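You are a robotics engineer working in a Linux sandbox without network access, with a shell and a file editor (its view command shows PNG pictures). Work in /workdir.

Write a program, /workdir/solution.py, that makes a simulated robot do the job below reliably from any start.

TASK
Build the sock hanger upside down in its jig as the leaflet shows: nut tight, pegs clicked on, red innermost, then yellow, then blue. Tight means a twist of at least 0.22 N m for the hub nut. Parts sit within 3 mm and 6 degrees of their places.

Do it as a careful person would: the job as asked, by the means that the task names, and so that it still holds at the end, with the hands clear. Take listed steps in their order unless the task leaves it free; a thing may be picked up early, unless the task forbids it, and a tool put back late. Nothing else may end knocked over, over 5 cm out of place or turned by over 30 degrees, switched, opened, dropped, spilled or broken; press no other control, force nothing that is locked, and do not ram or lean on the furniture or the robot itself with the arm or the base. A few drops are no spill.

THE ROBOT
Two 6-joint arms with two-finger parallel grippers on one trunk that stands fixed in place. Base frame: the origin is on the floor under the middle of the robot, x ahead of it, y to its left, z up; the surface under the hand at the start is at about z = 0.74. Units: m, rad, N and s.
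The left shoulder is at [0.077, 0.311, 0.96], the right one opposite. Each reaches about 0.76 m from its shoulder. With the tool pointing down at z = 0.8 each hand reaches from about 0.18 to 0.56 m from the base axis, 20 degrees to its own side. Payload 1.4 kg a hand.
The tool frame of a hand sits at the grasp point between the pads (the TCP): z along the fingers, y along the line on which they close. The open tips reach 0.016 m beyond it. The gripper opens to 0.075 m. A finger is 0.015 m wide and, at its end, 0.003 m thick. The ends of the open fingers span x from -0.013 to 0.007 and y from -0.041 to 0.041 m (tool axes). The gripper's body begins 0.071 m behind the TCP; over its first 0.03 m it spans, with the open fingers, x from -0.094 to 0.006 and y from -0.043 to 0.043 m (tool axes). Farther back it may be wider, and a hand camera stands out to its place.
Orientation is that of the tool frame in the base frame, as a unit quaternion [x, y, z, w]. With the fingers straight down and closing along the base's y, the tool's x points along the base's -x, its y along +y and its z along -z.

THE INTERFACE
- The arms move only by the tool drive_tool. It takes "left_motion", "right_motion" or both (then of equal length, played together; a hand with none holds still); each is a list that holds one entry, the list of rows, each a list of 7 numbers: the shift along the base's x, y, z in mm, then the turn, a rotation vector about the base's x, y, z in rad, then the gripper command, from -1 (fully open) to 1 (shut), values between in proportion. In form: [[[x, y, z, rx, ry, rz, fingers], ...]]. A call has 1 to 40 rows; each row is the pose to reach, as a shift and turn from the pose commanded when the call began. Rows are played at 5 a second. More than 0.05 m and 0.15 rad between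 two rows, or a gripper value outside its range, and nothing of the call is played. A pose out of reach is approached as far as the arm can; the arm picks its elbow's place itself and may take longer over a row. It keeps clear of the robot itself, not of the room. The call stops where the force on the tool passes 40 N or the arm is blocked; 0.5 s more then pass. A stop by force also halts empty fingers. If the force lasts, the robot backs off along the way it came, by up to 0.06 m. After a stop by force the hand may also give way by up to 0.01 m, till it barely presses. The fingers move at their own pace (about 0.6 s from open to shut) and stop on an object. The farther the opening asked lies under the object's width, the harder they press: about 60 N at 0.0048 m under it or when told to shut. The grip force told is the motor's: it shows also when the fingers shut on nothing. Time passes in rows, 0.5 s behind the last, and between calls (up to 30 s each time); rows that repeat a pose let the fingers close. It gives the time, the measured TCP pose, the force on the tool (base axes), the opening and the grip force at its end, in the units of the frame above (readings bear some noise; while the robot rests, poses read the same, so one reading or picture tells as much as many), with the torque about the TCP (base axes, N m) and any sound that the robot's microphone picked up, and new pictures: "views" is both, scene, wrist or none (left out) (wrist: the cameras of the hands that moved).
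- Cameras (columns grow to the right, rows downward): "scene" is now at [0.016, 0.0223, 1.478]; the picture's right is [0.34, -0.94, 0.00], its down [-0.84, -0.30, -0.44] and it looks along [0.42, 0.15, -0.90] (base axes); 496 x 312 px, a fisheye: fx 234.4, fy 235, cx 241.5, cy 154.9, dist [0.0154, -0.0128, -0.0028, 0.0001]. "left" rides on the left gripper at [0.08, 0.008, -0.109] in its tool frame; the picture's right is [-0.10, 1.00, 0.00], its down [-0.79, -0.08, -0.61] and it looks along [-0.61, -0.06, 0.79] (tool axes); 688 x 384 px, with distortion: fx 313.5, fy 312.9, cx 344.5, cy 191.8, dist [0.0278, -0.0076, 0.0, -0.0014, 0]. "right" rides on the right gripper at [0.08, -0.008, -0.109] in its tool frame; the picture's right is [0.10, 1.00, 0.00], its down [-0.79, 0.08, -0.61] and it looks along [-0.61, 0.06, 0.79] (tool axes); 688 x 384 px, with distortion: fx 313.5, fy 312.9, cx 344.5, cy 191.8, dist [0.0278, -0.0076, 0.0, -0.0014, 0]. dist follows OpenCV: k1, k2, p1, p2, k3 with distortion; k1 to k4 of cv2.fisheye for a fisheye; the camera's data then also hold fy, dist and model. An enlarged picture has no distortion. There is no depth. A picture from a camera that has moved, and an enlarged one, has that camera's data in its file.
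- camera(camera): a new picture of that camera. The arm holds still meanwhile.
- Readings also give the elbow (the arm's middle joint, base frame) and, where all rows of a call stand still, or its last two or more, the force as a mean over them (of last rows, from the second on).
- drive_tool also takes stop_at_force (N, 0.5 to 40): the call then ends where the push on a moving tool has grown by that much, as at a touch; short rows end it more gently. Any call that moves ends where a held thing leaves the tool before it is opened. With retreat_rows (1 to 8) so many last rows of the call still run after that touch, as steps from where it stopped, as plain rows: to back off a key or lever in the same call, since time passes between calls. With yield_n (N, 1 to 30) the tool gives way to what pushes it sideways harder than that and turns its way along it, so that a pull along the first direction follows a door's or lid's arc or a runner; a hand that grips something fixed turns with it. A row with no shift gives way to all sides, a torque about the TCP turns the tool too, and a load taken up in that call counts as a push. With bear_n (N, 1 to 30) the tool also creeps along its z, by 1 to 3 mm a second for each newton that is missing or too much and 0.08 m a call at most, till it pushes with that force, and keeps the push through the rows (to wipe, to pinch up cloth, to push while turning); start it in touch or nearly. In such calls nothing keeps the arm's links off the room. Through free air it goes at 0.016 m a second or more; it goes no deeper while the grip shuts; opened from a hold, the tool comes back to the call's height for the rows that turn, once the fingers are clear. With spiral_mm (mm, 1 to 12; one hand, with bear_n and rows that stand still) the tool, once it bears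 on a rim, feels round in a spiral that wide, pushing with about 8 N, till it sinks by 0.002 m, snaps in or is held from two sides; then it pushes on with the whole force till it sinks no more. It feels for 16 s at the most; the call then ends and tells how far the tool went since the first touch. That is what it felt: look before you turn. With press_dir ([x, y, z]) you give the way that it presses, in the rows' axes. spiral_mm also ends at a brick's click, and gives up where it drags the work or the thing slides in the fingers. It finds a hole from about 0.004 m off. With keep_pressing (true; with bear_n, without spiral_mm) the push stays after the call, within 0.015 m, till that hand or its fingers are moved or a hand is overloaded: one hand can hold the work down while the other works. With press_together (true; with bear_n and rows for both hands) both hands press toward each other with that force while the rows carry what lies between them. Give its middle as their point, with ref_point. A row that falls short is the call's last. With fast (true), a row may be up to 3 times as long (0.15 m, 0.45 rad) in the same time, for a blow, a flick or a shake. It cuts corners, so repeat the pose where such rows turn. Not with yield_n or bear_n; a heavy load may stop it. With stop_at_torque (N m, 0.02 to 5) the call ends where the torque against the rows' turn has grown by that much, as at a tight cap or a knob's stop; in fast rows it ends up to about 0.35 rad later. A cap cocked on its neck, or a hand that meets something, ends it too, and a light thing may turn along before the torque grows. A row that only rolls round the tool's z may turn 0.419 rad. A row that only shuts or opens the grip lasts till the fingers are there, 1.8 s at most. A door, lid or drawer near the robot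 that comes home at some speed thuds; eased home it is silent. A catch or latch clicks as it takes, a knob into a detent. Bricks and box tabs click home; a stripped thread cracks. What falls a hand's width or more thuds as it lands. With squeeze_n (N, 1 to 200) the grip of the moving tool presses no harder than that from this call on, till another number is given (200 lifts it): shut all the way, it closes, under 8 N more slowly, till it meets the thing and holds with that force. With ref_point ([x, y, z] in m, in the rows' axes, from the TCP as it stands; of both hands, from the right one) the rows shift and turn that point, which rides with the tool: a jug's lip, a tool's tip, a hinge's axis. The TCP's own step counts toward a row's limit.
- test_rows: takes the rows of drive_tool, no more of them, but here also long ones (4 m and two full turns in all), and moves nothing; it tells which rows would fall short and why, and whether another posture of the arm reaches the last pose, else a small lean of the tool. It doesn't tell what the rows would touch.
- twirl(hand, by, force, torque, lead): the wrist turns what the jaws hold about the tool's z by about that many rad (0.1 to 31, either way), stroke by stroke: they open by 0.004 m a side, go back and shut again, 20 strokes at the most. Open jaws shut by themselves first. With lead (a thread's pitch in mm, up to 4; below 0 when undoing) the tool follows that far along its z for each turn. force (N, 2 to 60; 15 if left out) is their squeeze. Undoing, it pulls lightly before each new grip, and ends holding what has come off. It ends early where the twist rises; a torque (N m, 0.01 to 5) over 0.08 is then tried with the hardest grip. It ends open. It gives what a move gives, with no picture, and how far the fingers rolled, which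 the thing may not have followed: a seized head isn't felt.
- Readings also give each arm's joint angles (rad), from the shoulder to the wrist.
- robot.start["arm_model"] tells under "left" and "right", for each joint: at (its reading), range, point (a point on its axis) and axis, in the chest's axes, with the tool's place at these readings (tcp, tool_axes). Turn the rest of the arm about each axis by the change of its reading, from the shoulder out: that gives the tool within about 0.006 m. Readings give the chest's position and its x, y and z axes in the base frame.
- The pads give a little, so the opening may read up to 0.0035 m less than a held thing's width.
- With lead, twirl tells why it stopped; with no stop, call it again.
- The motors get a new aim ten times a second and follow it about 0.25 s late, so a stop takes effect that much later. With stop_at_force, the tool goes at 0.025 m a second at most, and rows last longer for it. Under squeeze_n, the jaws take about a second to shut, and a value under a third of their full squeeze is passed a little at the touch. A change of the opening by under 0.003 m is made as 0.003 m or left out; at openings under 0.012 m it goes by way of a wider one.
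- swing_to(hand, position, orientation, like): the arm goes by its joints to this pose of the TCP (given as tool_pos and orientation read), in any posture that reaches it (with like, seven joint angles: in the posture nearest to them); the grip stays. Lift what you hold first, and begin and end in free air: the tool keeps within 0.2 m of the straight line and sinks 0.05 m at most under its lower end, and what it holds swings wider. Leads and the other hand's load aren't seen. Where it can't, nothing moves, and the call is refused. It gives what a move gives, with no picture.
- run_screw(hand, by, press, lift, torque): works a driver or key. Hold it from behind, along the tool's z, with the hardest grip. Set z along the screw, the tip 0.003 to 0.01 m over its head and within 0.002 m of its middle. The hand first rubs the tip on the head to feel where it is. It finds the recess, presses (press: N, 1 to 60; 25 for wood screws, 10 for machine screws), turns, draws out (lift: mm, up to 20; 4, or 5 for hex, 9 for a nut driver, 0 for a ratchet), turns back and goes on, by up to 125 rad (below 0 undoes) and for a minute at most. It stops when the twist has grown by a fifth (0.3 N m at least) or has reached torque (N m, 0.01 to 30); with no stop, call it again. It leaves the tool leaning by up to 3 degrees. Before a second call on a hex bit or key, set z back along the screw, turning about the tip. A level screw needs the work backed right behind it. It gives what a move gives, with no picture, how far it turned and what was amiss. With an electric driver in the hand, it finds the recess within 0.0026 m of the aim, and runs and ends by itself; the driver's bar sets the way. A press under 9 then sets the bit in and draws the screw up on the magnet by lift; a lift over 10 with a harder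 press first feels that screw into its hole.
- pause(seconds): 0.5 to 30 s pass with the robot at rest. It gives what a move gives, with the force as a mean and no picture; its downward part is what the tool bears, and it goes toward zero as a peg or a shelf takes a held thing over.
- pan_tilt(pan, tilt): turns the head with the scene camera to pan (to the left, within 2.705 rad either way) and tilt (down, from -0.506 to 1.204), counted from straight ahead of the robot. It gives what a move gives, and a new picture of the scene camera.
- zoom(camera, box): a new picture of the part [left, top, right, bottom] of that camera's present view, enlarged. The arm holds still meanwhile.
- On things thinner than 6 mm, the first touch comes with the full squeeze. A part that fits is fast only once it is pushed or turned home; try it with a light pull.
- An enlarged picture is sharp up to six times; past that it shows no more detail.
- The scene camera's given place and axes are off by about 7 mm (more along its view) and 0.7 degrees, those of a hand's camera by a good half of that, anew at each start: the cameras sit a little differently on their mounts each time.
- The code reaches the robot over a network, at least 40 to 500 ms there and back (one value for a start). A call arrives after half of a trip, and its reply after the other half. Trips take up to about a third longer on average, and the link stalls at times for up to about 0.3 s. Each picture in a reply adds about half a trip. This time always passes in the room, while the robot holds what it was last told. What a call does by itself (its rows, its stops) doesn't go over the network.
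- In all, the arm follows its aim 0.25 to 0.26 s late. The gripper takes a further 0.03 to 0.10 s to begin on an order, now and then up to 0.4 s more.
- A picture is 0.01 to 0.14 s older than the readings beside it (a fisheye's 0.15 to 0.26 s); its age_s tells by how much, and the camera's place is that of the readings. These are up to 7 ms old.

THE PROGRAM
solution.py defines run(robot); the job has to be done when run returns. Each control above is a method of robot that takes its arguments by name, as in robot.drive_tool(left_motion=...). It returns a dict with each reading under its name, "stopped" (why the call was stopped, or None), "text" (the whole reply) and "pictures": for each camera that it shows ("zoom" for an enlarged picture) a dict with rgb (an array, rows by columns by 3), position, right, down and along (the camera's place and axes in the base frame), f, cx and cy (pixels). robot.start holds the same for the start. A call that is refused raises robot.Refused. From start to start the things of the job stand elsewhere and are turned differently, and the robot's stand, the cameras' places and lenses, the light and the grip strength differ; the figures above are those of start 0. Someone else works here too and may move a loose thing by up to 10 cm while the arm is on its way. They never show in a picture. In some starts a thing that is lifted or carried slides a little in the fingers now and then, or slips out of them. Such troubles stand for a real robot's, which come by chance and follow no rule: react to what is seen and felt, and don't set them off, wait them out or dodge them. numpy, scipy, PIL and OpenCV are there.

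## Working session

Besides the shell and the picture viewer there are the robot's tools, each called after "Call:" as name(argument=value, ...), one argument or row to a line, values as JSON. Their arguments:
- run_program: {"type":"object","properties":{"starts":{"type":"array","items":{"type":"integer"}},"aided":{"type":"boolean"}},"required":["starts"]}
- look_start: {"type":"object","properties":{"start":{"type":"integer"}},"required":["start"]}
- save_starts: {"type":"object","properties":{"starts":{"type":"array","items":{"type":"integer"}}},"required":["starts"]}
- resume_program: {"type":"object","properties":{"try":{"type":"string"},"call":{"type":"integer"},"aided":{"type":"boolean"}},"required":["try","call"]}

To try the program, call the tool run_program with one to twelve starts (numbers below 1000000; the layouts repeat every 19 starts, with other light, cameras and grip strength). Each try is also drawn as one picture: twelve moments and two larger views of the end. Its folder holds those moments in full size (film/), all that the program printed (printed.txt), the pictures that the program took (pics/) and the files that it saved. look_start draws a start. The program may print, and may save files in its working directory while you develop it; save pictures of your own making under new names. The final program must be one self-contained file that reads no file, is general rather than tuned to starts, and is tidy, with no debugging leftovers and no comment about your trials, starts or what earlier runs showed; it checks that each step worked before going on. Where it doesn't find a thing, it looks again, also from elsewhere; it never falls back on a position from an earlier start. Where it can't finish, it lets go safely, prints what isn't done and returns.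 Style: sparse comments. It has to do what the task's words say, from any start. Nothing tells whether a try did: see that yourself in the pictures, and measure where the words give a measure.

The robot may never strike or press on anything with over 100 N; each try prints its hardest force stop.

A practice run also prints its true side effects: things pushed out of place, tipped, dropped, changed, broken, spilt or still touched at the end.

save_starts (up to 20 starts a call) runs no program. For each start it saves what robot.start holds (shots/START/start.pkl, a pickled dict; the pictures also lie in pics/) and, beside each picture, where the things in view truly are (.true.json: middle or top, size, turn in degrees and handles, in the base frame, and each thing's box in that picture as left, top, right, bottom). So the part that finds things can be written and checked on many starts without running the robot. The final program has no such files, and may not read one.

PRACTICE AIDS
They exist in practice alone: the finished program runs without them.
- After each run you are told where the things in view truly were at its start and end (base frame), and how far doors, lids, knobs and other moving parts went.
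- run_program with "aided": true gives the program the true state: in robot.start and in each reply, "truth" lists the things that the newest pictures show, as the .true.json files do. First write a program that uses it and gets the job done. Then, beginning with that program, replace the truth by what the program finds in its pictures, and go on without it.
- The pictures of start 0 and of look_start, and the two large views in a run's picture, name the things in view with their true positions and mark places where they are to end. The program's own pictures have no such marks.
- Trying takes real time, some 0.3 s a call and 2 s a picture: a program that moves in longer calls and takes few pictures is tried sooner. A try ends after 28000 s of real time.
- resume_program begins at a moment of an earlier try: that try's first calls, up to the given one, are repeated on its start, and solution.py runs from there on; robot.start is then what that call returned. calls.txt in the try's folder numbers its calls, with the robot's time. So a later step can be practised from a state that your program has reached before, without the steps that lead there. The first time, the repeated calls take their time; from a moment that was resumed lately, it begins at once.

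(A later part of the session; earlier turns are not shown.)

```bash
cd /workdir && cat src/j_job.py
```

```text
# ---------------------------------------------------------------- planning the moves

class Seat:
    """How a part goes on: its mouth engages so many mm above its place, and the hand comes in from `rise` mm above."""

    def __init__(self, mouth, lift, rise, tolerance, doubt):
        self.mouth, self.lift, self.rise = np.array(mouth) * MM, lift * MM, rise * MM
        self.tolerance, self.doubt = np.array(tolerance), spread(*doubt)


SEATS = {HOOK: Seat((0, 0, -63), 63, 80, (1.2, 0.7, 2.5, 1, 1.5, 1), (0.8, 0.6, 0.15, 0.2, 0.2, 1)),
         HUB: Seat((0, 0, 0), 28, 44, (0.45, 0.45, 2, 1, 1, 0.8), (0.7, 0.7, 0.15, 0.3, 0.3, 2)),
         ARM: Seat((ARM_HOLE, 0, 0), 10, 28, (0.5, 0.5, 2, 1.2, 0.8, 0.5), (0.5, 0.6, 0.15, 0.4, 0.1, 0.3)),
         NUT: Seat((0, 0, 0), 12, 30, (0.45, 0.45, 2, 0.8, 0.8, 10), (0.5, 0.5, 0.3, 0.3, 0.3, 1)),
         PEG: Seat((0, 0, 0), 9, 26, (0.5, 0.5, 2, 1.2, 1.2, 1.5), (0.5, 0.5, 0.3, 0.5, 0.5, 2))}
Way = namedtuple('Way', 'cost away which')


def cheapest(options):
    return min(options, key=lambda option: option[0])


class Planner(Seeker):
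    def __init__(self, robot):
        super().__init__(robot)
        self.tried, self.target = Counter(), None

    def holds(self, model, makeshift=False):
        return list(product(self.hands, GRASPS[model] + MAKESHIFTS.get(model, []) * makeshift))

    def stations(self, room, model, poses, holds, rise=0.03):
        """The best way for each hand and grasp that can serve one of the poses."""
        found = {}
        for hand, grasp in holds:
            ways = [Way(way[0] + 12 * self.screened(T, T @ grasp.T @ hand.lens), way[1], k)
                    for k, T in enumerate(poses) for way in [station(hand, room, T, grasp, model, rise)] if way]
            if ways:
                found[hand, grasp] = cheapest(ways)
        return found

    def screened(self, T, camera):
        """How much of a part's foot the pegs on the hanger hide from a camera."""
        marks = apply(inv(camera) @ T, np.vstack([circle(9, z, n=6) for z in (5, 25)]) * MM)
        return 1 - unhidden(marks, [(PEG, inv(camera) @ t.T) for t in self.things if t.fixed and t.model is PEG]).mean()

    def puts(self, room, model, poses):
        ways = self.stations(room, model, poses, self.holds(model), SEATS[model].rise)
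        return {hold: way for hold, way in ways.items() if way.cost < cheapest(ways.values()).cost + 5}

    def picks(self, thing, makeshift=False, without=()):
        ways = self.stations(self.room(thing, *without), thing.model, alike(thing.model, thing.T), self.holds(thing.model, makeshift))
        return {hold: way._replace(cost=way.cost + hold[1].cost + 0.5 * self.tried[hold] ** 2) for hold, way in ways.items()}

    def blind(self, hand, grasp, model):
        """Whether the hand's camera misses the mouth of a part that is held this way."""
        back = inv(grasp.T @ hand.lens)
        X = apply(back, [SEATS[model].mouth - 0.004 * UP])
        return abs(X[0, 1] / X[0, 2]) > 0.58 or not unhidden(X, [(m, back @ grasp.T @ T) for m, T in hand.parts(grasp.width)])[0]

    def choose(self, things, puts):
        """Pairs things with places, whose stations are given; returns the next thing, place, hold and pick, or None."""
        picks = [self.picks(t) for t in things]
        costs, holds = np.full((len(picks), len(puts)), 50.0), {}
        for (i, pick), (j, put) in product(enumerate(picks), enumerate(puts)):
            for hold in filter(put.get, pick):
                cost = pick[hold].cost + put[hold].cost + 0.7 * self.blind(*hold, things[i].model)
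                if cost < costs[i, j]:
                    costs[i, j], holds[i, j] = cost, hold
        pairs = [p for p in zip(*linear_sum_assignment(costs)) if p in holds]
        if not pairs:
            return None
        i, j = min(pairs, key=lambda p: (holds[p][0] is not self.active, -costs[p]))
        return things[i], j, holds[i, j], picks[i][holds[i, j]]

    def take(self, thing, hold, way):
        thing.T = alike(thing.model, thing.T)[way.which]
        self.tried[hold] += 1
        self.target = thing
        self.use(hold[0])
        self.pick(hold[0], thing, hold[1])

    def free_spots(self, model, rest, room, count):
        """Bare spots of the table for a part that rests this way, each with a cost for what stands around it."""
        for x, y, yaw in self.rng.uniform((0.22, -0.55, 0), (0.56, 0.55, 2 * np.pi), (count, 3)):
            spot = flat(x, y, TABLE, yaw)
            outline = apply(spot @ rest, SKINS[model]) * [1, 1, 0] + (TABLE + 1.4 * WIDE) * UP
            if outline[:, 0].min() > 0.21 and room.depth(outline, WIDE) < 0 \
                    and outside(self.laid_out, outline).max() < 0.04 and outside(self.table, outline).max() < -0.04:
                around = circle(model.radius + 0.04, TABLE + 0.028, *outline.mean(0)[:2], 12)
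                yield spot, 5 * np.mean([room.depth(X[None], WIDE) > 0 for X in around])

    def layovers(self, model, room, picks, rest, shun):
        """Spots to which one of the picks can bring a part: each with its cost, hold and way."""
        holds = sorted((hold for hold in picks if hold[1].seated.clears(model, rest)), key=lambda hold: picks[hold].cost)[:40]
        for spot, crowding in self.free_spots(model, rest, room, 2500 if holds else 0):
            if not shun or np.linalg.norm(spot[:2, 3] - shun.T[:2, 3]) > 0.16:
                ways = self.stations(room, model, alike(model, spot @ rest), {(hand, grasp.seated) for hand, grasp in holds})
                options = [(picks[hold].cost + way.cost + crowding, spot, hold, way)
                           for hold in holds for way in [ways.get((hold[0], hold[1].seated))] if way]
                if options:
                    yield cheapest(options)

    def detour(self, thing, puts, shun=None):
        """Lays a thing down so that it can be taken to one of the places, or else be stood up by a further move."""
        model, room, picks, rests = thing.model, self.room(thing), self.picks(thing, True), releases(thing.kind)
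        direct = {h: min(put[h].cost for put in puts if h in put) for h in self.holds(model) if any(h in put for put in puts)}
        upright, options = rests[0][1], []
        for rest, settled in rests:
            onward = direct if settled is upright or model is HOOK else \
                {h: 25 for h in self.holds(model, True) if any(h[1].seated.clears(model, T) for T, end in rests if end is upright)}
            holds, good = [h for h in onward if h[1].clears(model, settled)], 0
            for cost, spot, hold, way in islice(self.layovers(model, room, picks, rest, shun), 150 if holds else 12):
                then = [pick.cost + h[1].cost + onward[h] for h, pick in self.stations(room, model, alike(model, spot @ settled), holds).items()]
                cost += 2 * (rest is not settled) + (min(then) + 3 / len(then) if then else 50 * (not shun))
                options.append((cost, hold, alike(model, spot @ rest)[way.which], way.away, spot @ settled))
                good += bool(then)
                if good > 12:
                    break
        if not options:
            return False
        cost, hold, T, away, settled = cheapest(options)
        log('DETOUR', thing.name, hold[0].side, round(cost, 1), T[:3, 3] / MM, 'lean', lean_of(T) / DEG, len(options), 'at', hold[1].T[:3, 3] / MM, 'way', hold[1].T[:3, 2], round(hold[1].cost, 1))  # DEBUG
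        self.take(thing, hold, picks[hold])
        self.lay_down(hold[0], T, away)
        thing.T = settled
        return True

    def make_room(self, thing):
        """Moves one of the loose parts that keep the hands from a thing."""
        spot = apply(thing.T, thing.model.centre)
        others = [t for t in self.things if t is not thing and not t.fixed and t.model is not RACK
                  and np.linalg.norm(t.T[:2, 3] - spot[:2]) < 0.1 + t.model.radius]
        groups = (group for n in range(len(others)) for group in combinations(others, n + 1) if self.picks(thing, True, group))
        return any(self.detour(other, [], shun=thing) for other in next(groups, ()))

    def put_aside(self, hand):
        """Lays down what the hand holds, however it sits in the fingers."""
        thing, room, options = hand.held, self.room(), []
        thing.grasp = Grasp(inv(thing.in_hand), thing.grasp.width / MM, 10)
        fingers = apply(thing.grasp.T, hand_skin(thing.grasp.opening))
        for (rest, settled), tipping in product(releases(thing.kind), (0, 0.2, 0.4, 0.6)):
            for spot, crowding in self.free_spots(thing.model, rest, room, 700):
                T = spot @ rest @ turn(*self.rng.normal(0, tipping, 3))
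                low = apply(T, SKINS[thing.model])[:, 2].min()
                drop = max(0, low - apply(T, fingers)[:, 2].min() + 1.5 * MM)
                T = shift(z=TABLE - low + drop) @ T
                way = station(hand, room, T, thing.grasp, thing.model)
                if way:
                    askew, far = np.linalg.norm(T[2, :3] - settled[2, :3]), np.linalg.norm(T[:2, 3] - hand.tool()[:2, 3])
                    options.append((way[0] + crowding + 6 * askew + 2 * lean_of(settled) + 200 * drop + 2 * far, T, way[1]))
        if not options:
            raise Trouble(f'there is no place to lay the {thing.name} down')
        log('ASIDE', thing.name, cheapest(options)[0], cheapest(options)[1][:3, 2:].T, len(options))  # DEBUG
        self.lay_down(hand, *cheapest(options)[1:])


# ---------------------------------------------------------------- the job

HOOK_LEVEL, HUB_LEVEL, ARM_LEVEL, TOP_LEVEL = (TABLE + z * MM for z in (78, 83, 87, 99))
LEVELS = {HOOK: HOOK_LEVEL, HUB: HUB_LEVEL, ARM: ARM_LEVEL, NUT: TOP_LEVEL}
PITCH = 1.25 * MM
NUT_TWIST = 0.42
HOPS = [(0, 0)] * 2 + [p[:2] for p in circle(1.3, 0, n=5)] + [p[:2] for p in circle(2.4, 0, n=5)]


def quarter(k):
    return turn(z=k * np.pi / 2)


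class Job(Planner):
    def prepare(self):
        for hand in self.hands:
            known = self.find_fingers(hand)
            hand.follow([PARKED])
            if not known:
                self.find_fingers(hand)
        self.first_survey()
        for hand in self.hands[::-1]:
            self.use(hand)
            self.calibrate(hand)
        if any(self.missing().values()):
            self.survey_again()

    # ------------------------------------------------------------ where the parts go

    def on_stem(self, z, yaw):
        return flat(*apply(self.named('hook', True)[0].T, [0, 0, 0.03])[:2], z, yaw)

    def arm_place(self, hub, k):
        cradle = apply(self.jig.T @ quarter(k), [0.16, 0, 0])
        pins = [apply(hub.T @ quarter(j), np.array([HUB_PIN, 0, 14]) * MM) for j in range(4)]
        pin = min(pins, key=lambda p: np.linalg.norm(p - cradle))
        return flat(*pin[:2], ARM_LEVEL, np.arctan2(*(cradle - pin)[1::-1])) @ shift(x=-ARM_HOLE * MM)

    def peg_place(self, arm, stud, k):
        return flat(*apply(arm.T, np.array([stud, 0, 20]) * MM)[:2], TOP_LEVEL, yaw_of(arm.T)) @ quarter(k)

    def places(self, name):
        """For each place of such a part: the part under it, and functions that give its equivalent poses."""
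        yaws = yaw_of(self.jig.T) + np.arange(4) * np.pi / 2
        if name == 'hook':
            return [(None, [partial(flat, *self.jig.T[:2, 3], HOOK_LEVEL, yaw) for yaw in yaws[::2]])]
        if name == 'hub':
            return [(hook, [partial(self.on_stem, HUB_LEVEL, yaw) for yaw in yaws]) for hook in self.named('hook', True)]
        if name == 'arm':
            return [(hub, [partial(self.arm_place, hub, k)]) for hub in self.named('hub', True) for k in range(4)]
        if name == 'nut':
            poses = [partial(self.on_stem, TOP_LEVEL, yaw_of(T)) for T in alike(NUT, np.eye(4))]
            return [(hook, poses) for hook in self.named('hook', True)]
        stud = STUDS[PEG_COLOURS.index(name.split()[0])]
        return [(arm, [partial(self.peg_place, arm, stud, k) for k in (0, 2)]) for arm in self.named('arm', True)]

    # ------------------------------------------------------------ putting a part on

    def hanger(self):
        return [t for t in self.things if t.fixed and t.model in LEVELS]

    def line_up(self):
        """The hanger's parts shift within their play, but they lie level, and each arm hangs on its pin."""
        for part in self.hanger():
            T = flat(*part.T[:2, 3], LEVELS[part.model], yaw_of(part.T))
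            if part.model is ARM:
                T = T @ shift(x=apply(inv(T), self.named('hub', True)[0].T[:3, 3])[0] + (HUB_PIN - ARM_HOLE) * MM)
            self.relocate(part, T)
            part.doubt = SEATS[part.model].doubt

    def look_at_seat(self, hand, base, close=None):
        """Measures the parts of the hanger, above all the base, which takes the held part."""
        groups = {part: [t for t in self.things if part in (t, t.stand)] for part in self.hanger()}
        bodies = {part: Body([(t.model, inv(part.T) @ t.T) for t in group], part.T, part.doubt) for part, group in groups.items()}
        self.look(hand, list(bodies.values()), sum(groups.values(), []), close)
        for part, body in bodies.items():
            if body.match > (0.45 if part is base else 0.6):
                self.relocate(part, body.T)
                part.doubt = body.post + 0.05 * SEATS[part.model].doubt

    def engage(self, hand, place, base, away):
        """Brings the held part's mouth onto what it goes on, and presses it home."""
        thing, room = hand.held, self.room()
        model, seat, heard = thing.model, SEATS[thing.model], hand.snaps
        for attempt, hop in enumerate(HOPS):
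            def aim(ease):
                if not station(hand, room, place(), Grasp(inv(thing.in_hand), thing.grasp.width / MM, 6), model, seat.rise, 0):
                    raise Trouble(f'the {thing.name} has slid too far in the fingers')
                return self.aim_at(hand, shift(*np.array(hop) * MM) @ place(), seat.mouth, seat.lift, (3 + ease) * MM, ease * seat.tolerance)

            self.line_up()
            spot = apply(shift(z=seat.lift) @ place(), seat.mouth)
            if attempt < 2:
                hover = pose(away) @ place()
                peep = attempt or model in (HUB, NUT)
                self.carry(hand, self.peephole(hand, hover, spot) if peep else hover)
                self.look_at_seat(hand, base, apply(hand.tool(), [0, 0, 0.03]) if model is HOOK else spot if peep else None)
                if model is PEG:
                    self.line_up()
            aim(3)
            for _ in range(3):
                self.look_at_seat(hand, base, spot)
                if aim(1):
                    break
            self.sink(hand, place(), seat.mouth, seat.lift - 4 * MM)
            if self.click_on(hand, place(), heard) if model is PEG else self.slide_on(hand, place()):
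                return
            log('  MISSED')  # DEBUG
            self.back_off(hand, max(0.012, seat.lift + 6 * MM - self.height(hand, place(), seat.mouth)) * UP)
            if model is PEG and hand.snaps > heard:
                # A late click: the hanger has risen with the peg.
                log('  HANGER ROSE')  # DEBUG
                self.press(hand, place(), seat.mouth, 0, 7)
                return
        raise Trouble(f'the {thing.name} would not go on')

    def slide_on(self, hand, goal):
        model = hand.held.model
        seat = SEATS[model]
        sunk = seat.lift - self.press(hand, goal, seat.mouth, seat.lift - 6 * MM, 2)
        if model is NUT:
            return sunk > 2.3 * MM
        return sunk > 3.5 * MM and self.press(hand, goal, seat.mouth, 0, 3) < 4.5 * MM

    def click_on(self, hand, goal, heard):
        """Presses ever harder till a click is heard, unless the peg stays high or slides off the stud."""
        for force in (7, 14, 21, 27, 33):
            left = self.press(hand, goal, np.zeros(3), (3 if force < 10 else -2) * MM, force) / MM
            aside = np.linalg.norm(self.offset(hand, goal)[:2]) / MM
            if hand.snaps > heard:
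                return True
            straight, askew = (7.9, 5.5) if force < 10 else (6.5, 2.9)
            if aside > 4 or left > (askew if aside > 1.9 else straight):
                break
        return False

    def sits(self, thing, goal):
        off = np.abs(untwist(inv(goal) @ thing.T)) / np.repeat([MM, DEG], 3)
        return (off < [3.5, 3.5, {HOOK: 4, NUT: 3.5}.get(thing.model, 2.2), 4.5, 4.5, 360 if thing.model is NUT else 6]).all()

    def check(self, hand, thing, goal):
        """Looks whether a part that has been let go sits in its place; in doubt, from other sides too."""
        centre, bodies, stands = apply(goal, thing.model.centre), [], [None]
        for q in stands:
            if q is not None:
                self.go(hand, q)
            body = Body(thing.model, goal, spread(1, 1, 2, 2, 2, 3))
            self.look(hand, [body], [thing], centre)
            off, thing.T = untwist(inv(goal) @ body.T), body.T
            log('  PLACED', thing.name, mmdeg(off), round(body.match, 2), round(body.seen), truth(thing))  # DEBUG
            if body.match > 0.45 and self.sits(thing, goal):
                sure = SEATS[thing.model].doubt * 4
                thing.T, thing.fixed = goal @ twist(sure @ np.linalg.solve(sure + body.post, off) * [1, 1, 0, 0, 0, 1]), True
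                return
            bodies.append(body)
            if q is None:
                stands += self.viewpoints(hand, goal[:3, 3] + 0.01 * UP, 0.22, 2)
        body = max(bodies, key=lambda b: b.match)
        thing.T = body.T
        raise (Trouble if body.match > 0.55 else Lost)(f'the {thing.name} does not sit in its place')

    def mount(self, name, places):
        model, things = KINDS[name].model, self.named(name, False)
        astray = [t for t in things if t.T[2, 3] > HOOK_LEVEL - 0.01]
        for thing, (_, poses) in product(astray, places):
            if model is not NUT and any(self.sits(thing, f()) for f in poses):
                thing.fixed = True
                return
        room = self.room(*astray)
        goals = [[f() for f in poses] for _, poses in places]
        puts = [self.sweeps(room, poses) if model is NUT else self.puts(room, model, poses) for poses in goals]
        things = astray or things
        plan = self.choose(things, puts)
        if plan is None:
            self.target = things[0]
            if not (any(self.detour(thing, puts) for thing in things) or any(map(self.make_room, things))):
                raise Lost(f'the {name} lies where it cannot be taken')
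            return
        thing, j, hold, pick = plan
        hand, put, (base, poses) = hold[0], puts[j][hold], places[j]
        first, span = put.which if model is NUT else (put.which, 0)
        place = poses[first]
        log('MOUNT', name, hand.side, 'from', thing.T[:2, 3] / MM, 'to', place()[:2, 3] / MM, 'costs %.1f %.1f' % (pick.cost, put.cost), 'at', hold[1].T[:3, 3] / MM, 'tilt', round(np.arccos(-hold[1].T[2, 2]) / DEG))  # DEBUG
        if model is NUT and astray and np.linalg.norm(thing.T[:2, 3] - place()[:2, 3]) < 3 * MM and lean_of(thing.T) < 5 * DEG:
            thing.T, thing.grasp = flat(*thing.T[:3, 3], yaw_of(place())), hold[1]
            self.use(hand)
            self.reach(hand, thing, thing.grasp)
        else:
            self.take(thing, hold, pick)
            self.engage(hand, place, base, put.away)
            thing.fixed = model is PEG
            self.let_go(hand)
            self.tried[hold] -= 1
        if model is NUT:
            try:
                self.screw_down(hand, thing, yaw_of(place()), span)
            finally:
                hand.relax()
                hand.set_grip(thing.grasp.opening, squeeze_n=200)
        self.back_off(hand, 0.035 * UP)
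        if thing.fixed:
            thing.T, thing.stand = place(), base
        else:
            self.check(hand, thing, place())

    # ------------------------------------------------------------ the nut

    def sweeps(self, room, poses):
        """Ways to work the nut; each tells at which pose its stroke begins, and how long that is."""
        found = {}
        for hand, grasp in self.holds(NUT):
            ways = [station(hand, room, T, grasp, NUT, SEATS[NUT].rise) for T in poses] * 2
            rolls = [way and hand.solve(T @ grasp.T)[5] for way, T in zip(ways, poses * 2)]
            options = [Way(max(w[0] for w in ways[k:k + n + 1]) + 20 / n, ways[k][1], (k, n * 2 * np.pi / len(poses)))
                       for k, n in product(range(len(poses)), range(3, 13))
                       if all(ways[k:k + n + 1]) and np.abs(np.diff(rolls[k:k + n + 1])).max() < 1]
            if options:
                found[hand, grasp] = cheapest(options)
        return found

    def arc(self, hand, nut, *marks):
        """Joint way points that take the fingers round the nut, by way of marks: pairs of a yaw and a rise."""
        path, q = [], hand.q
        for yaw, z in np.vstack([np.linspace(a, b, 2 + int(abs(b[0] - a[0]) / 0.055)) for a, b in zip(marks, marks[1:])]):
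            q = hand.solve(flat(*nut.T[:3, 3] + z * UP, yaw) @ nut.grasp.T, q, slack=-0.02)
            if q is None:
                raise Trouble('a pose is out of reach')
            path.append(q)
        return path

    def come_round(self, hand, nut, yaw, span, to):
        """Opens the fingers, which stand somewhere on the stroke, and turns them to another yaw, well clear of the flange."""
        middle = yaw - span / 2
        now = middle + wrap(yaw_of(hand.tool() @ inv(nut.grasp.T)) - middle)
        log('  stroke', round((yaw - now) / DEG), 'opening', hand.opening, mmdeg(untwist(inv(flat(*nut.T[:3, 3], now)) @ hand.tool() @ inv(nut.grasp.T))))  # DEBUG
        hand.relax()
        hand.set_grip(nut.grasp.opening, squeeze_n=200)
        hand.follow(self.arc(hand, nut, (now, 9 * MM), (to, 9 * MM), (to, MM)), 0.04)

    def tighten(self, hand, nut, yaw, span):
        """Turns on in small steps with the hardest grip, till the wrist's give shows the twist."""
        hand.align(np.eye(4), flat(*nut.T[:3, 3], yaw) @ nut.grasp.T, (1, 1, 1.2, 1.5, 1.5, 5), 4)
        hand.set_grip(0)
        path = self.arc(hand, nut, (yaw, 0), (yaw - span, 0))
        for before, q in zip(path, path[1:]):
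            lead = hand.leading(np.where(np.abs(q - before) > 0.004, q - before, 0))
            hand.play([q + lead] * 2)
            torque = STIFFNESS[5] * abs(q[5] - hand.q[5])
            log('  twist', round(torque, 2), hand.reply[hand.side + '_wrist_torque'], hand.opening)  # DEBUG
            if torque > NUT_TWIST:
                return True
        return False

    def screw_down(self, hand, nut, yaw, span):
        nut.T = self.on_stem(min(nut.T[2, 3], TOP_LEVEL + 8 * MM), 0)
        last = np.inf
        for stroke in range(int(70 / span)):
            drop = min(PITCH * span / (2 * np.pi), nut.T[2, 3] - TOP_LEVEL)
            hand.set_grip(0, squeeze_n=14)
            stopped = hand.follow(self.arc(hand, nut, (yaw, 0), (yaw - span, -drop)), 0.033, push=-2.5 * UP, stop_at_torque=0.1)
            nut.T[2, 3] -= drop
            self.come_round(hand, nut, yaw, span, yaw)
            if stopped or stroke % 3 == 0:
                body = Body(NUT, nut.T, spread(1, 1, 3, 2, 2, 1))
                self.look(hand, [body], [nut], nut.T[:3, 3])
                if body.match < 0.4 or lean_of(body.T) > 5 * DEG:
                    self.back_off(hand, 0.035 * UP)
                    raise Lost('the nut did not stay on the stem')
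                z = body.T[2, 3]
                log('  nut z', round((z - TOP_LEVEL) / MM, 2), truth(nut))  # DEBUG
                nut.T = flat(*body.T[:2, 3], max(z, TOP_LEVEL), 0)
                if z < TOP_LEVEL + 3.5 * MM and (stopped or z > last - 0.3 * MM):
                    if self.tighten(hand, nut, yaw, min(span, 1.2)):
                        return
                    self.come_round(hand, nut, yaw, span, yaw)
                last = z
        raise Trouble('the nut does not get tight')

    # ------------------------------------------------------------ the whole of it

    def free_hand(self):
        """Returns whether something had to be laid down."""
        held = self.active and self.active.held
        if held:
            self.put_aside(self.active)
        return bool(held)

    def mount_all(self, name):
        troubles = []
        for turns_left in range(PARTS[name] + 14, -1, -1):
            places = [(base, poses) for base, poses in self.places(name)
                      if all(np.linalg.norm(t.T[:2, 3] - poses[0]()[:2, 3]) > 0.01 for t in self.named(name, True))]
            if not places:
                return
            if not turns_left:
                raise Hopeless(troubles[-1] if troubles else f'a {name} could not be brought to its place')
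            try:
                if self.free_hand() or troubles and isinstance(troubles[-1], Lost):
                    self.survey_again(self.target if len(troubles) % 2 == 0 else None)
                if not self.named(name, False):
                    self.survey_again()
                if not self.named(name, False):
                    raise Hopeless(f'no {name} was found')
                self.mount(name, places)
                troubles = []
            except Trouble as trouble:
                troubles.append(trouble)
                log('TROUBLE', type(trouble).__name__, trouble)  # DEBUG
            save(self, self.robot.calls)  # DEBUG

    def stand_clear(self):
        for _ in range(3):
            try:
                self.free_hand()
                return self.use(None)
            except (Trouble, self.robot.Refused) as trouble:
                print(f'While clearing the hands: {trouble}.')


def run(robot):
    robot = Counted(robot)  # DEBUG
    job = Job(robot)
    try:
        job.prepare()
        save(job, robot.calls)  # DEBUG
        for name in PARTS:
            job.mount_all(name)
        print('The sock hanger is built.')
    except (Trouble, Hopeless, robot.Refused) as trouble:
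        left = [f'{n - len(job.named(name, True))} x {name}' for name, n in PARTS.items() if len(job.named(name, True)) < n]
        print(f'Stopped because {trouble}. Not fitted: {", ".join(left)}.')
    job.stand_clear()
    last_look(job)  # DEBUG
```

```bash
cd /workdir && cat src/d_hand.py && cat t/s78b.py && ls runs/038_start78 runs/038_start78/pics runs/038_start78/film
```

```text
# ---------------------------------------------------------------- an arm with its hand and camera

JOINTS = [0, 1, 3, 4, 5, 6]
STIFFNESS = np.array([80., 80., 80., 10., 10., 10.])
JOINT_LEVERS = np.array([.45, .45, .35, .28, .25, .22])
PARKED = np.array([-1.3, 0.09, 1.6, 1.42, np.pi / 2, 0])
SUBSETS = [np.array([k >> j & 1 for j in range(6)], bool) for k in range(64)]
FULL_OPEN = 0.075
SHORT = 'out of reach'


class Trouble(Exception):
    pass


class Lost(Trouble):
    """A thing is not where it should be."""


class Hopeless(Exception):
    """Trying again would not help."""


class Chain:
    """The arm's geometry as its motors read it."""

    def __init__(self, start, side):
        m = start['arm_model'][side]
        chest = pose(start['chest position'], Rotation.from_matrix(np.array(start['chest axes']).T).as_matrix())
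        self.at = np.array(m['at'])[JOINTS]
        self.low, self.high = np.array(m['range'])[JOINTS].T
        self.points = apply(chest, np.array(m['point'])[JOINTS])
        self.axes = unit(np.array(m['axis'])[JOINTS] @ chest[:3, :3].T)
        self.tool = chest @ pose(m['tcp'], Rotation.from_matrix(np.array(m['tool_axes']).T).as_matrix())

    def forward(self, q):
        """The tool's pose, and each joint's point and axis."""
        R, t = np.eye(3), np.zeros(3)
        points, axes = np.empty((6, 3)), np.empty((6, 3))
        for k, (p, a) in enumerate(zip(self.points, self.axes)):
            points[k], axes[k] = R @ p + t, R @ a
            R = R @ cv2.Rodrigues(a * (q[k] - self.at[k]))[0]
            t = points[k] - R @ p
        return pose(t, R) @ self.tool, points, axes

    def jacobian(self, q, point=None):
        T, points, axes = self.forward(q)
        return T, np.vstack([np.cross(axes, (T[:3, 3] if point is None else point) - points).T, axes.T])

    def inverse(self, goal, seed=None):
        if seed is None:
            away, now = goal[:3, 3] - 0.17 * goal[:3, 2] - self.points[0], np.cross(self.axes[1], UP)
            swing = wrap(np.arctan2(away[1], away[0]) - np.arctan2(now[1], now[0]))
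            seed = np.array([self.at[0] + swing * self.axes[0, 2], 0.6, 1.2, 0.9, np.pi / 2, 0])
            T, _, axes = self.forward(seed)
            seed[5] = np.arctan2(np.cross(T[:3, 1], goal[:3, 1]) @ axes[5], T[:3, 1] @ goal[:3, 1])
        q, scale = np.array(seed, float), np.repeat([1, 0.2], 3)
        for _ in range(25):
            T, J = self.jacobian(q)
            miss = scale * np.r_[goal[:3, 3] - T[:3, 3], cv2.Rodrigues(goal[:3, :3] @ T[:3, :3].T)[0][:, 0]]
            if np.abs(miss).max() < 2e-5:
                q[5] = wrap(q[5])
                return q
            J = J * scale[:, None]
            step = np.linalg.solve(J.T @ J + 1e-6 * np.eye(6), J.T @ miss)
            q += step * min(1, 0.5 / np.abs(step).max())
        return None

    def slack(self, q):
        """How far the joints are from their ends, and the arm from full stretch."""
        return min((q - self.low).min(), (self.high - q).min(), q[2] - 0.33)


def stretch(q):
    return np.clip((0.8 - q[2]) / 0.3, 0, 1)


class Hand:
    # The calibration: joint offsets, their local changes, play, sag, the camera's mount, the base, offsets near full stretch.
    OFFSET, LOCAL, PLAY, SAG, MOUNT, BASE, FAR = (slice(k, k + 6) for k in range(0, 42, 6))
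    LOCAL_SD = 0.002

    def __init__(self, robot, side):
        self.robot, self.side = robot, side
        self.chain = Chain(robot.start, side)
        self.x = np.zeros(42)
        self.x[self.PLAY] = 0.002
        self.P = np.diag(np.r_[0.012, 0.015, 0.015, 0.045, 0.04, 0.04, [self.LOCAL_SD] * 6, [0.002] * 6, [0.04] * 6,
                               [0.001] * 3, [0.008] * 3, 0.013, 0.01, 0.004, 0.004, 0.006, 0.012, [0.008] * 6] ** 2)
        self.side_of_play = np.zeros(6)
        self.lead = np.array([[7, 24, 14, 16, 14, 13], [-7, -23, -21, -15, -14, -14]]) * 1e-3
        self.q, self.snaps = self.chain.at.copy(), 0
        self.read(robot.start)
        self.aim = self.q.copy()
        self.grip, self.held = -1.0, None
        first = Picture(robot.start['pictures'][side])
        self.optics = np.array([first.w, first.h]), first.f, first.c
        self.lens = self.told_lens = inv(self.reading) @ first.told

    def read(self, reply):
        side = self.side
        self.reply = reply  # DEBUG
        self.snaps += 'snap' in reply['text']
        self.opening = reply[side + '_opening']
        self.force = np.array(reply[side + '_force'])  # DEBUG
        self.arrive(pose(reply[side + '_tool_pos'], Rotation.from_quat(reply[side + '_orientation']).as_matrix()),
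                    np.array(reply[side + '_joint angles'])[JOINTS])

    def arrive(self, reading, q):
        """Takes over a reading of the tool, with the coarser one of the joints."""
        T, J = self.chain.jacobian(q)
        miss = np.r_[reading[:3, 3] - T[:3, 3], rotvec(reading @ inv(T))]
        weight = np.repeat([30., 0.7], 3)
        self.reading, self.before = reading, self.q
        self.q = q + np.linalg.solve((J.T * weight) @ J + np.eye(6), (J.T * weight) @ miss)
        moved = self.q - self.before
        self.side_of_play = np.clip(self.side_of_play - moved / 0.003, -1, 1)
        keep = np.ones(len(self.x))
        keep[self.LOCAL] = np.exp(-np.abs(moved) / 0.1 - np.abs(moved).max() / 0.5 - 0.02)
        self.x *= keep
        self.P = self.P * np.outer(keep, keep) + np.diag((1 - keep ** 2) * self.LOCAL_SD ** 2)

    def moments(self, q):
        T, points, axes = self.chain.forward(q)
        return (np.cross(apply(T, [-0.04, 0, -0.09]) - points, -UP) * axes).sum(1)

    def bent(self, q):
        x = self.x
        return x[self.OFFSET] + x[self.LOCAL] + x[self.PLAY] * self.side_of_play + x[self.SAG] * self.moments(q) + x[self.FAR] * stretch(q)

    def flange(self):
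        return self.lens @ twist(self.x[self.MOUNT]) @ inv(self.lens)

    def tool(self, q=None):
        """Where the fingers truly are."""
        q = self.q if q is None else q
        return twist(self.x[self.BASE]) @ self.chain.forward(q + self.bent(q))[0] @ self.flange()

    def solve(self, goal, seed=None, slack=0.04):
        q = self.chain.inverse(inv(twist(self.x[self.BASE])) @ goal @ inv(self.flange()), seed)
        if q is None:
            return None
        q = q - self.bent(q - self.bent(q))
        return q if self.chain.slack(q) >= slack else None

    def camera(self):
        """The camera's pose, and its derivatives by the calibration."""
        T = self.tool() @ self.lens
        _, points, axes = self.chain.forward(self.q + self.bent(self.q))
        into = adjoint(inv(T))
        J = into @ np.vstack([np.cross(points, axes).T, axes.T])
        return T, np.hstack([J, J, J * self.side_of_play, J * self.moments(self.q), np.eye(6), into, J * stretch(self.q)])

    def camera_spread(self):
        H = self.camera()[1]
        return H @ self.P @ H.T + spread(0.1, 0.1, 0.1, 0.02, 0.02, 0.02)

    def learn(self, seen, cov):
        """Takes over a camera pose that was fitted with camera_spread() as its prior."""
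        prior = self.camera_spread()
        gain = self.P @ self.camera()[1].T @ np.linalg.inv(prior)
        for _ in range(3):
            self.x += gain @ untwist(inv(self.camera()[0]) @ seen)
        self.P -= gain @ (prior - cov) @ gain.T
        self.P = (self.P + self.P.T) / 2

    def parts(self, opening=None):
        half = (self.opening if opening is None else opening) / 2
        return [(FINGERS[s], shift(y=s * half)) for s in (1, -1)] + [(PALM, np.eye(4))]

    def picture(self, around=None, zoom=1.0):
        """The whole view once the arm has settled, or an enlargement around a point of the camera's frame."""
        if around is None:
            for _ in range(3):
                picture = Picture(self.robot.camera(camera=self.side)['pictures'][self.side])
                reading = picture.told @ inv(self.told_lens)
                crept = untwist(inv(self.reading) @ reading)
                if np.linalg.norm(crept[:3]) < 0.65 * MM:
                    self.told_lens = twist(0.15 * crept) @ self.told_lens
                    break
                log('  CREPT', mmdeg(crept))  # DEBUG
                self.arrive(reading, self.q)
            return picture
        size, f, c = self.optics
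        half = size / 2 / zoom
        centre = np.clip(around[:2] / around[2] * f + c, half, size - half)
        corners = [int(v) for v in (*np.ceil(centre - half), *(centre + half))]
        return Picture(self.robot.zoom(camera=self.side, box=corners)['pictures']['zoom'])

    # ------------------------------------------------------------ moving

    def play(self, aims, **options):
        """Plays joint aims as rows; returns why the robot stopped, or None."""
        steps, last, T0 = [], self.aim, self.chain.forward(self.aim)[0]
        for q in aims:
            q = np.clip(q, self.chain.low + 0.004, self.chain.high - 0.004)
            T = self.chain.forward(q)[0]
            n = 1 + int(max(np.linalg.norm(T[:3, 3] - T0[:3, 3]) / 0.044, np.linalg.norm(rotvec(T @ inv(T0))) / 0.135))
            steps += [last + (q - last) * (k + 1) / n for k in range(n)]
            last, T0 = q, T
        for k in range(0, len(steps), 40):
            T0 = self.chain.forward(self.aim)[0]
            poses = [self.chain.forward(q)[0] for q in steps[k:k + 40]]
            rows = [[*((T[:3, 3] - T0[:3, 3]) / MM).tolist(), *rotvec(T @ inv(T0)).tolist(), self.grip] for T in poses]
            reply = self.robot.drive_tool(**{self.side + '_motion': [rows]}, views='none', **options)
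            self.read(reply)
            self.aim = steps[k:k + 40][-1]
            trace(self, steps[k:k + 40], options)  # DEBUG
            if reply['stopped'] or SHORT in reply['text']:
                log('STOP', reply['stopped'], [l for l in reply['text'].split('\n') if 'reach' in l])  # DEBUG
                self.rest_here()
                self.check_load()
                return reply['stopped'] or SHORT
            self.check_load()
        return None

    def check_load(self):
        if self.held and self.opening < min(self.held.grasp.width / 3, 5 * MM):
            name, self.held = self.held.name, None
            raise Lost(f'the {name} slipped out of the fingers')

    def rest_here(self):
        """A stop of either arm leaves both with aims of their own; this gives one a known aim again."""
        self.aim = np.clip(self.q, self.chain.low + 0.01, self.chain.high - 0.01)
        T = self.chain.forward(self.aim)[0]
        try:
            self.read(self.robot.swing_to(hand=self.side, position=T[:3, 3].tolist(), like=np.insert(self.aim, 2, 0).tolist(),
                                          orientation=Rotation.from_matrix(T[:3, :3]).as_quat().tolist()))
        except self.robot.Refused:
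            log('swing refused')  # DEBUG
            pass

    def leading(self, way):
        """What to add to an aim so that friction lets the joints arrive: they go the way given, or stay."""
        return np.where(way > 0, self.lead[0], np.where(way < 0, self.lead[1], self.lead.mean(0)))

    def follow(self, path, pace=0.035, push=None, **options):
        """Goes along joint way points, pace metres to a row, slower at both ends; a push at the TCP lasts."""
        path = np.array([self.q] + list(path))
        length = np.r_[0, np.cumsum(np.linalg.norm(np.diff(path, axis=0) * JOINT_LEVERS, axis=1) + 1e-9)]
        n = max(2, int(np.ceil(length[-1] / pace)) + 2)
        speed = np.minimum(np.minimum(np.arange(n) + 1.5, np.arange(n)[::-1] + 1.0), 3)
        at = np.cumsum(speed) / speed.sum() * length[-1]
        qs = np.array([np.interp(at, length, column) for column in path.T]).T
        aims, way, anchor = [], np.zeros(6), self.q.copy()
        for q in qs:
            going = np.abs(q - anchor) > 0.003
            way[going], anchor[going] = np.sign(q - anchor)[going], q[going]
            aims.append(q + self.leading(way) + (0 if push is None else self.pressing(q, self.tool(q)[:3, 3], push)))
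        if push is not None:
            return self.play(aims + aims[-1:], **options)
        stopped = self.play(aims + [aims[-1], qs[-1] + self.leading(0 * way)], **options)
        if stopped == SHORT and np.linalg.norm((qs[-1] - self.q) * JOINT_LEVERS) < 0.012:
            return None
        if not stopped and length[-1] > 0.06:
            sure = np.abs(qs[-1] - qs[-3]) > 0.01
            for j in np.flatnonzero(sure):
                self.lead[int(way[j] < 0), j] += 0.25 * np.clip(qs[-1, j] - self.q[j], -0.008, 0.008)
        return stopped

    def line(self, *goals, step=0.01):
        """Joint way points of straight moves of the tool, or None."""
        q, path = self.q, []
        for start, goal in zip((self.tool(),) + goals, goals):
            change = untwist(inv(start) @ goal)
            n = 1 + int(max(np.linalg.norm(change[:3]) / step, np.linalg.norm(change[3:]) / 0.1))
            for k in range(n):
                q = self.solve(start @ twist(change * (k + 1) / n), q, slack=-0.02)
                if q is None:
                    return None
                path.append(q)
        return path

    def shifted(self, q, by):
        """A joint pose with the tool shifted by about so much; it may lean differently."""
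        goal, weight = self.chain.forward(q)[0][:3, 3] + by, np.repeat([1, 0.02], 3)[:, None]
        for part in (0.5, 1, 1):
            T, J = self.chain.jacobian(q)
            q = q + part * np.linalg.solve(J.T @ (J * weight) + 0.003 * np.eye(6), J[:3].T @ (goal - T[:3, 3]))
            q = np.clip(q, self.chain.low + 0.02, self.chain.high - 0.02)
        return q

    def align(self, point, goal, tolerance, tries=14):
        """Brings a frame that rides on the tool to the goal, moving the fewest joints that will do.

        The tolerances are mm along, and degrees about, the goal's axes."""
        scale = 1 / (np.array(tolerance) * np.repeat([MM, DEG], 3))
        scatter = np.array([1.2, 4, 4, 2, 1.5, 1.5]) * 1e-3
        extra = np.zeros((2, 6))
        for attempt in range(tries + 1):
            T = self.tool() @ point
            miss = -untwist(inv(goal) @ T) * scale
            if np.abs(miss).max() < 1 or attempt == tries:
                break
            J = self.chain.jacobian(self.q + self.bent(self.q), apply(inv(twist(self.x[self.BASE])), T[:3, 3]))[1]
            J = np.vstack([goal[:3, :3].T @ J[:3], goal[:3, :3].T @ J[3:]]) * scale[:, None]
            best = None
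            for subset in SUBSETS[1:]:
                A = J[:, subset]
                change = np.linalg.solve(A.T @ A + 100 * np.eye(subset.sum()), A.T @ miss)
                cost = ((miss - A @ change) ** 2).sum() + ((A * scatter[subset]) ** 2).sum() * 0.35
                if best is None or cost < best[0]:
                    best = cost, subset, change
            change = np.zeros(6)
            change[best[1]] = best[2]
            way, down = np.sign(change), (change < 0) * 1
            slack = np.abs(self.x[self.PLAY] * (self.side_of_play + way))
            aim = self.q + change + way * slack
            push = self.leading(way) + way * extra[down, range(6)]
            rest = self.leading(0 * way)
            settling = 3 if self.q[2] < 1 else 1
            if self.play([aim + rest + 0.8 * (push - rest), aim + push, aim + push] + [aim + rest] * settling):
                return False
            short = np.clip((aim - self.q) * way, -0.004, 0.004)
            stuck = best[1] & (np.abs(self.q - self.before) < 0.0006)
            extra[down, range(6)] += np.where(stuck, 0.12 * np.abs(push - rest), 0.5 * short)
            extra = np.minimum(extra, 0.012)
        self.nudges = attempt  # DEBUG
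        return np.abs(miss).max() < 1.5

    def sinking(self, point):
        """The way that a point goes, for each metre that it sinks, when only the shoulder moves; and the shoulder's turn."""
        way = self.chain.jacobian(self.q + self.bent(self.q), apply(inv(twist(self.x[self.BASE])), point))[1][:3, 1]
        return way / -way[2], 1 / -way[2]

    def pressing(self, q, point, force):
        """What to add to an aim so that the arm pushes with a force at a point."""
        J = self.chain.jacobian(q + self.bent(q), apply(inv(twist(self.x[self.BASE])), point))[1]
        return J[:3].T @ force / STIFFNESS

    def relax(self):
        self.play([self.q + self.leading(np.zeros(6))] * 2)

    def push(self, goal, point, force, rows=5, hold=2):
        """Goes straight to the goal while a push at a point grows to the force; the push lasts."""
        path = self.line(goal, step=0.004)
        if path is None:
            raise Trouble('a pose is out of reach')
        change = path[-1] - self.q
        lead = self.leading(np.where(np.abs(change) > 0.004, change, 0))
        first, load = self.aim - self.q, self.pressing(path[-1], point, force)
        qs = np.array([self.q] + path)
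        aims = []
        for part in np.linspace(0, 1, max(rows, len(path)) + 1)[1:]:
            q = np.array([np.interp(part, np.linspace(0, 1, len(qs)), column) for column in qs.T])
            aims.append(q + lead + (first - lead) * (1 - part) ** 2 + load * part)
        return self.play(aims + aims[-1:] * hold)

    def set_grip(self, opening, **options):
        self.grip = float(np.clip(1 - 2 * opening / FULL_OPEN, -1, 1))
        return self.play([self.aim] * 2, **options)
def run(robot):
    robot=Counted(robot,240); D='/workdir/runs/036_start78/'
    j=restore(robot,D+'state_218.pkl')
    hand=[h for h in j.hands if h.side=='right'][0]
    print(robot.start['text'][:900],robot.start['stopped'])
    hand.read(robot.start); hand.grip=1.0; hand.held=None
    def tell(tag):
        robot.camera(camera='right')
        print(tag,hand.opening,'|'.join(f"{t['name'][-3:]} {np.round(np.array(t['centre'])*1000)} y{t['yaw']:.0f} t{t['tilt']}" for t in robot.truth if t['name'].split()[-1] in('arm','hook','hub','nut')))
    tell('start')
    hand.rest_here(); tell('rest')
    hand.relax(); tell('relax')
    hand.set_grip(.05,squeeze_n=200); tell('open')
runs/038_start78:
calls.txt
film
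film.png
npics
pics
printed.txt
solution.py
trace.txt

runs/038_start78/film:
00_470s.png
01_470s.png
02_470s.png
03_470s.png
04_470s.png
05_470s.png
06_486s.png
07_486s.png
08_486s.png
09_486s.png
10_486s.png
11_486s.png

runs/038_start78/pics:
278_right.json
278_right.png
280_right.json
280_right.png
282_right.json
282_right.png
284_right.json
284_right.png
```

```bash
cd /workdir && cat runs/038_start78/printed.txt | cut -c1-900; tail -8 runs/038_start78/calls.txt | cut -c1-400; cat runs/037_start78/printed.txt | cut -c1-500 | head -60
```

```text
clock: 481.7
left_tool_pos: [0.13, 0.5485, 1.0133]
left_orientation: [-0.603, 0.797, 0.01, 0.013]
left_force: [0.3, -0.6, -0.3]
left_wrist_torque: [-0.01, 0.03, -0.01]
left_opening: 0.028
left_finger_force: 0.1
left_joint angles: [-1.295, 0.091, 0.0, 1.593, 1.424, 1.571, -0.002]
left_elbow: [0.0721, 0.3419, 1.2231]
right_tool_pos: [0.387, -0.0475, 0.8754]
right_orientation: [-0.202, 0.972, 0.024, 0.12]
right_force: [-1.2, 0.8, 2.6]
right_wrist_torque: [0.1, -0.03, 0.14]
right_opening: 0.0328
right_finger_force: 0.0
right_joint angles: [0.656, 0.538, 0.0, 1.543, 0.824, 1.632, 0.241]
right_elbow: [0.183, -0.2052, 1.1869]
right joints allow a turn about the tool's z of: [1.745, -2.269]
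chest position: [-0.0001, 0.0, 0.9599]
chest axes: [[1.0, 0.0, 0.0], [0.0, 1.0, 0.0], [0.0, 0.0, 1.0]]
head pan, tilt: [0.0, 1.051]
stopped in row 27 (right hand): the held thing left the tool; the commanded  stopped in row 27 (right hand): the held thing left the tool; the commanded pose is now the measured one
start 0.0328 hub [374. -67. 831.] y-36 t1|arm [430.   3. 842.] y51 t3|arm [ 448. -117.  820.] y-33 t18|arm [302. -13. 828.] y143 t10|arm [ 325. -141.  818.] y-123 t19|nut [373. -67. 856.] y174 t1
rest 0.0176 hub [372. -64. 831.] y-36 t2|arm [427.   5. 842.] y51 t4|arm [ 446. -114.  824.] y-33 t16|arm [300. -11. 825.] y144 t12|arm [ 323. -139.  820.] y-122 t19|nut [371. -64. 857.] y174 t2
relax 0.0 hub [371. -64. 832.] y-36 t4|arm [426.   8. 830.] y51 t10|arm [ 445. -114.  827.] y-33 t15|arm [299. -10. 823.] y143 t13|arm [ 321. -137.  820.] y-123 t19|nut [369. -62. 857.] y175 t4
open 0.05 hub [373. -66. 830.] y-37 t0|arm [428.   6. 828.] y52 t9|arm [ 447. -116.  820.] y-34 t18|arm [301. -12. 828.] y143 t10|arm [ 322. -139.  820.] y-124 t18|nut [373. -65. 856.] y174 t0
240 481.7 s drive_tool
241 481.8 s camera
242 482.6 s swing_to
243 482.8 s camera
244 483.8 s drive_tool
245 483.9 s camera
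246 485.4 s drive_tool
247 485.5 s camera
[ 0.73  0.49  1.63  0.98  1.46 -1.63] 0.0312 472.2 472.2
start ook 803 y135 t0|hub 831 y-44 t0|arm 838 y44 t0|arm 838 y-46 t0|arm 838 y134 t0|arm 838 y-135 t0|nut 856 y-150 t0
0 None 19 [-1.04  0.08 -0.48] 0.0312 9.0 0.11 ook 803 y132 t0|hub 831 y-47 t0|arm 838 y44 t0|arm 838 y-45 t0|arm 838 y135 t0|arm 838 y-135 t0|nut 856 y-168 t0
3 None 43 [-0.7  -0.46 -0.69] 0.0312 9.1 0.14 ook 803 y132 t0|hub 831 y-47 t0|arm 838 y44 t0|arm 838 y-45 t0|arm 838 y135 t0|arm 838 y-135 t0|nut 856 y167 t0
6 None -292 [-0.81 -0.93 -0.74] 0.0312 8.8 0.15 ook 803 y132 t0|hub 831 y-47 t0|arm 838 y44 t0|arm 838 y-45 t0|arm 838 y135 t0|arm 838 y-135 t0|nut 856 y142 t0
9 None -266 [-0.34 -1.16 -0.91] 0.0312 8.3 0.16 ook 803 y132 t0|hub 831 y-47 t0|arm 838 y44 t0|arm 838 y-45 t0|arm 838 y135 t0|arm 838 y-135 t0|nut 856 y116 t0
12 None -240 [-0.02 -1.27 -0.37] 0.031 9.1 0.15 ook 803 y132 t0|hub 831 y-47 t0|arm 838 y44 t0|arm 838 y-45 t0|arm 838 y135 t0|arm 838 y-135 t0|nut 856 y90 t0
15 None -214 [ 0.06 -1.33 -0.32] 0.031 8.8 0.09 ook 803 y132 t0|hub 831 y-47 t0|arm 838 y44 t0|arm 838 y-45 t0|arm 838 y135 t0|arm 838 y-135 t0|nut 856 y64 t0
18 None -189 [ 0.27 -1.41 -0.46] 0.031 8.9 0.12 ook 803 y132 t0|hub 831 y-47 t0|arm 838 y44 t0|arm 838 y-45 t0|arm 838 y135 t0|arm 838 y-135 t0|nut 856 y39 t0
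21 None -180 [ 0.24 -1.62 -0.6 ] 0.031 8.3 0.11 ook 803 y132 t0|hub 831 y-47 t0|arm 838 y44 t0|arm 838 y-45 t0|arm 838 y135 t0|arm 838 y-135 t0|nut 856 y31 t0
```

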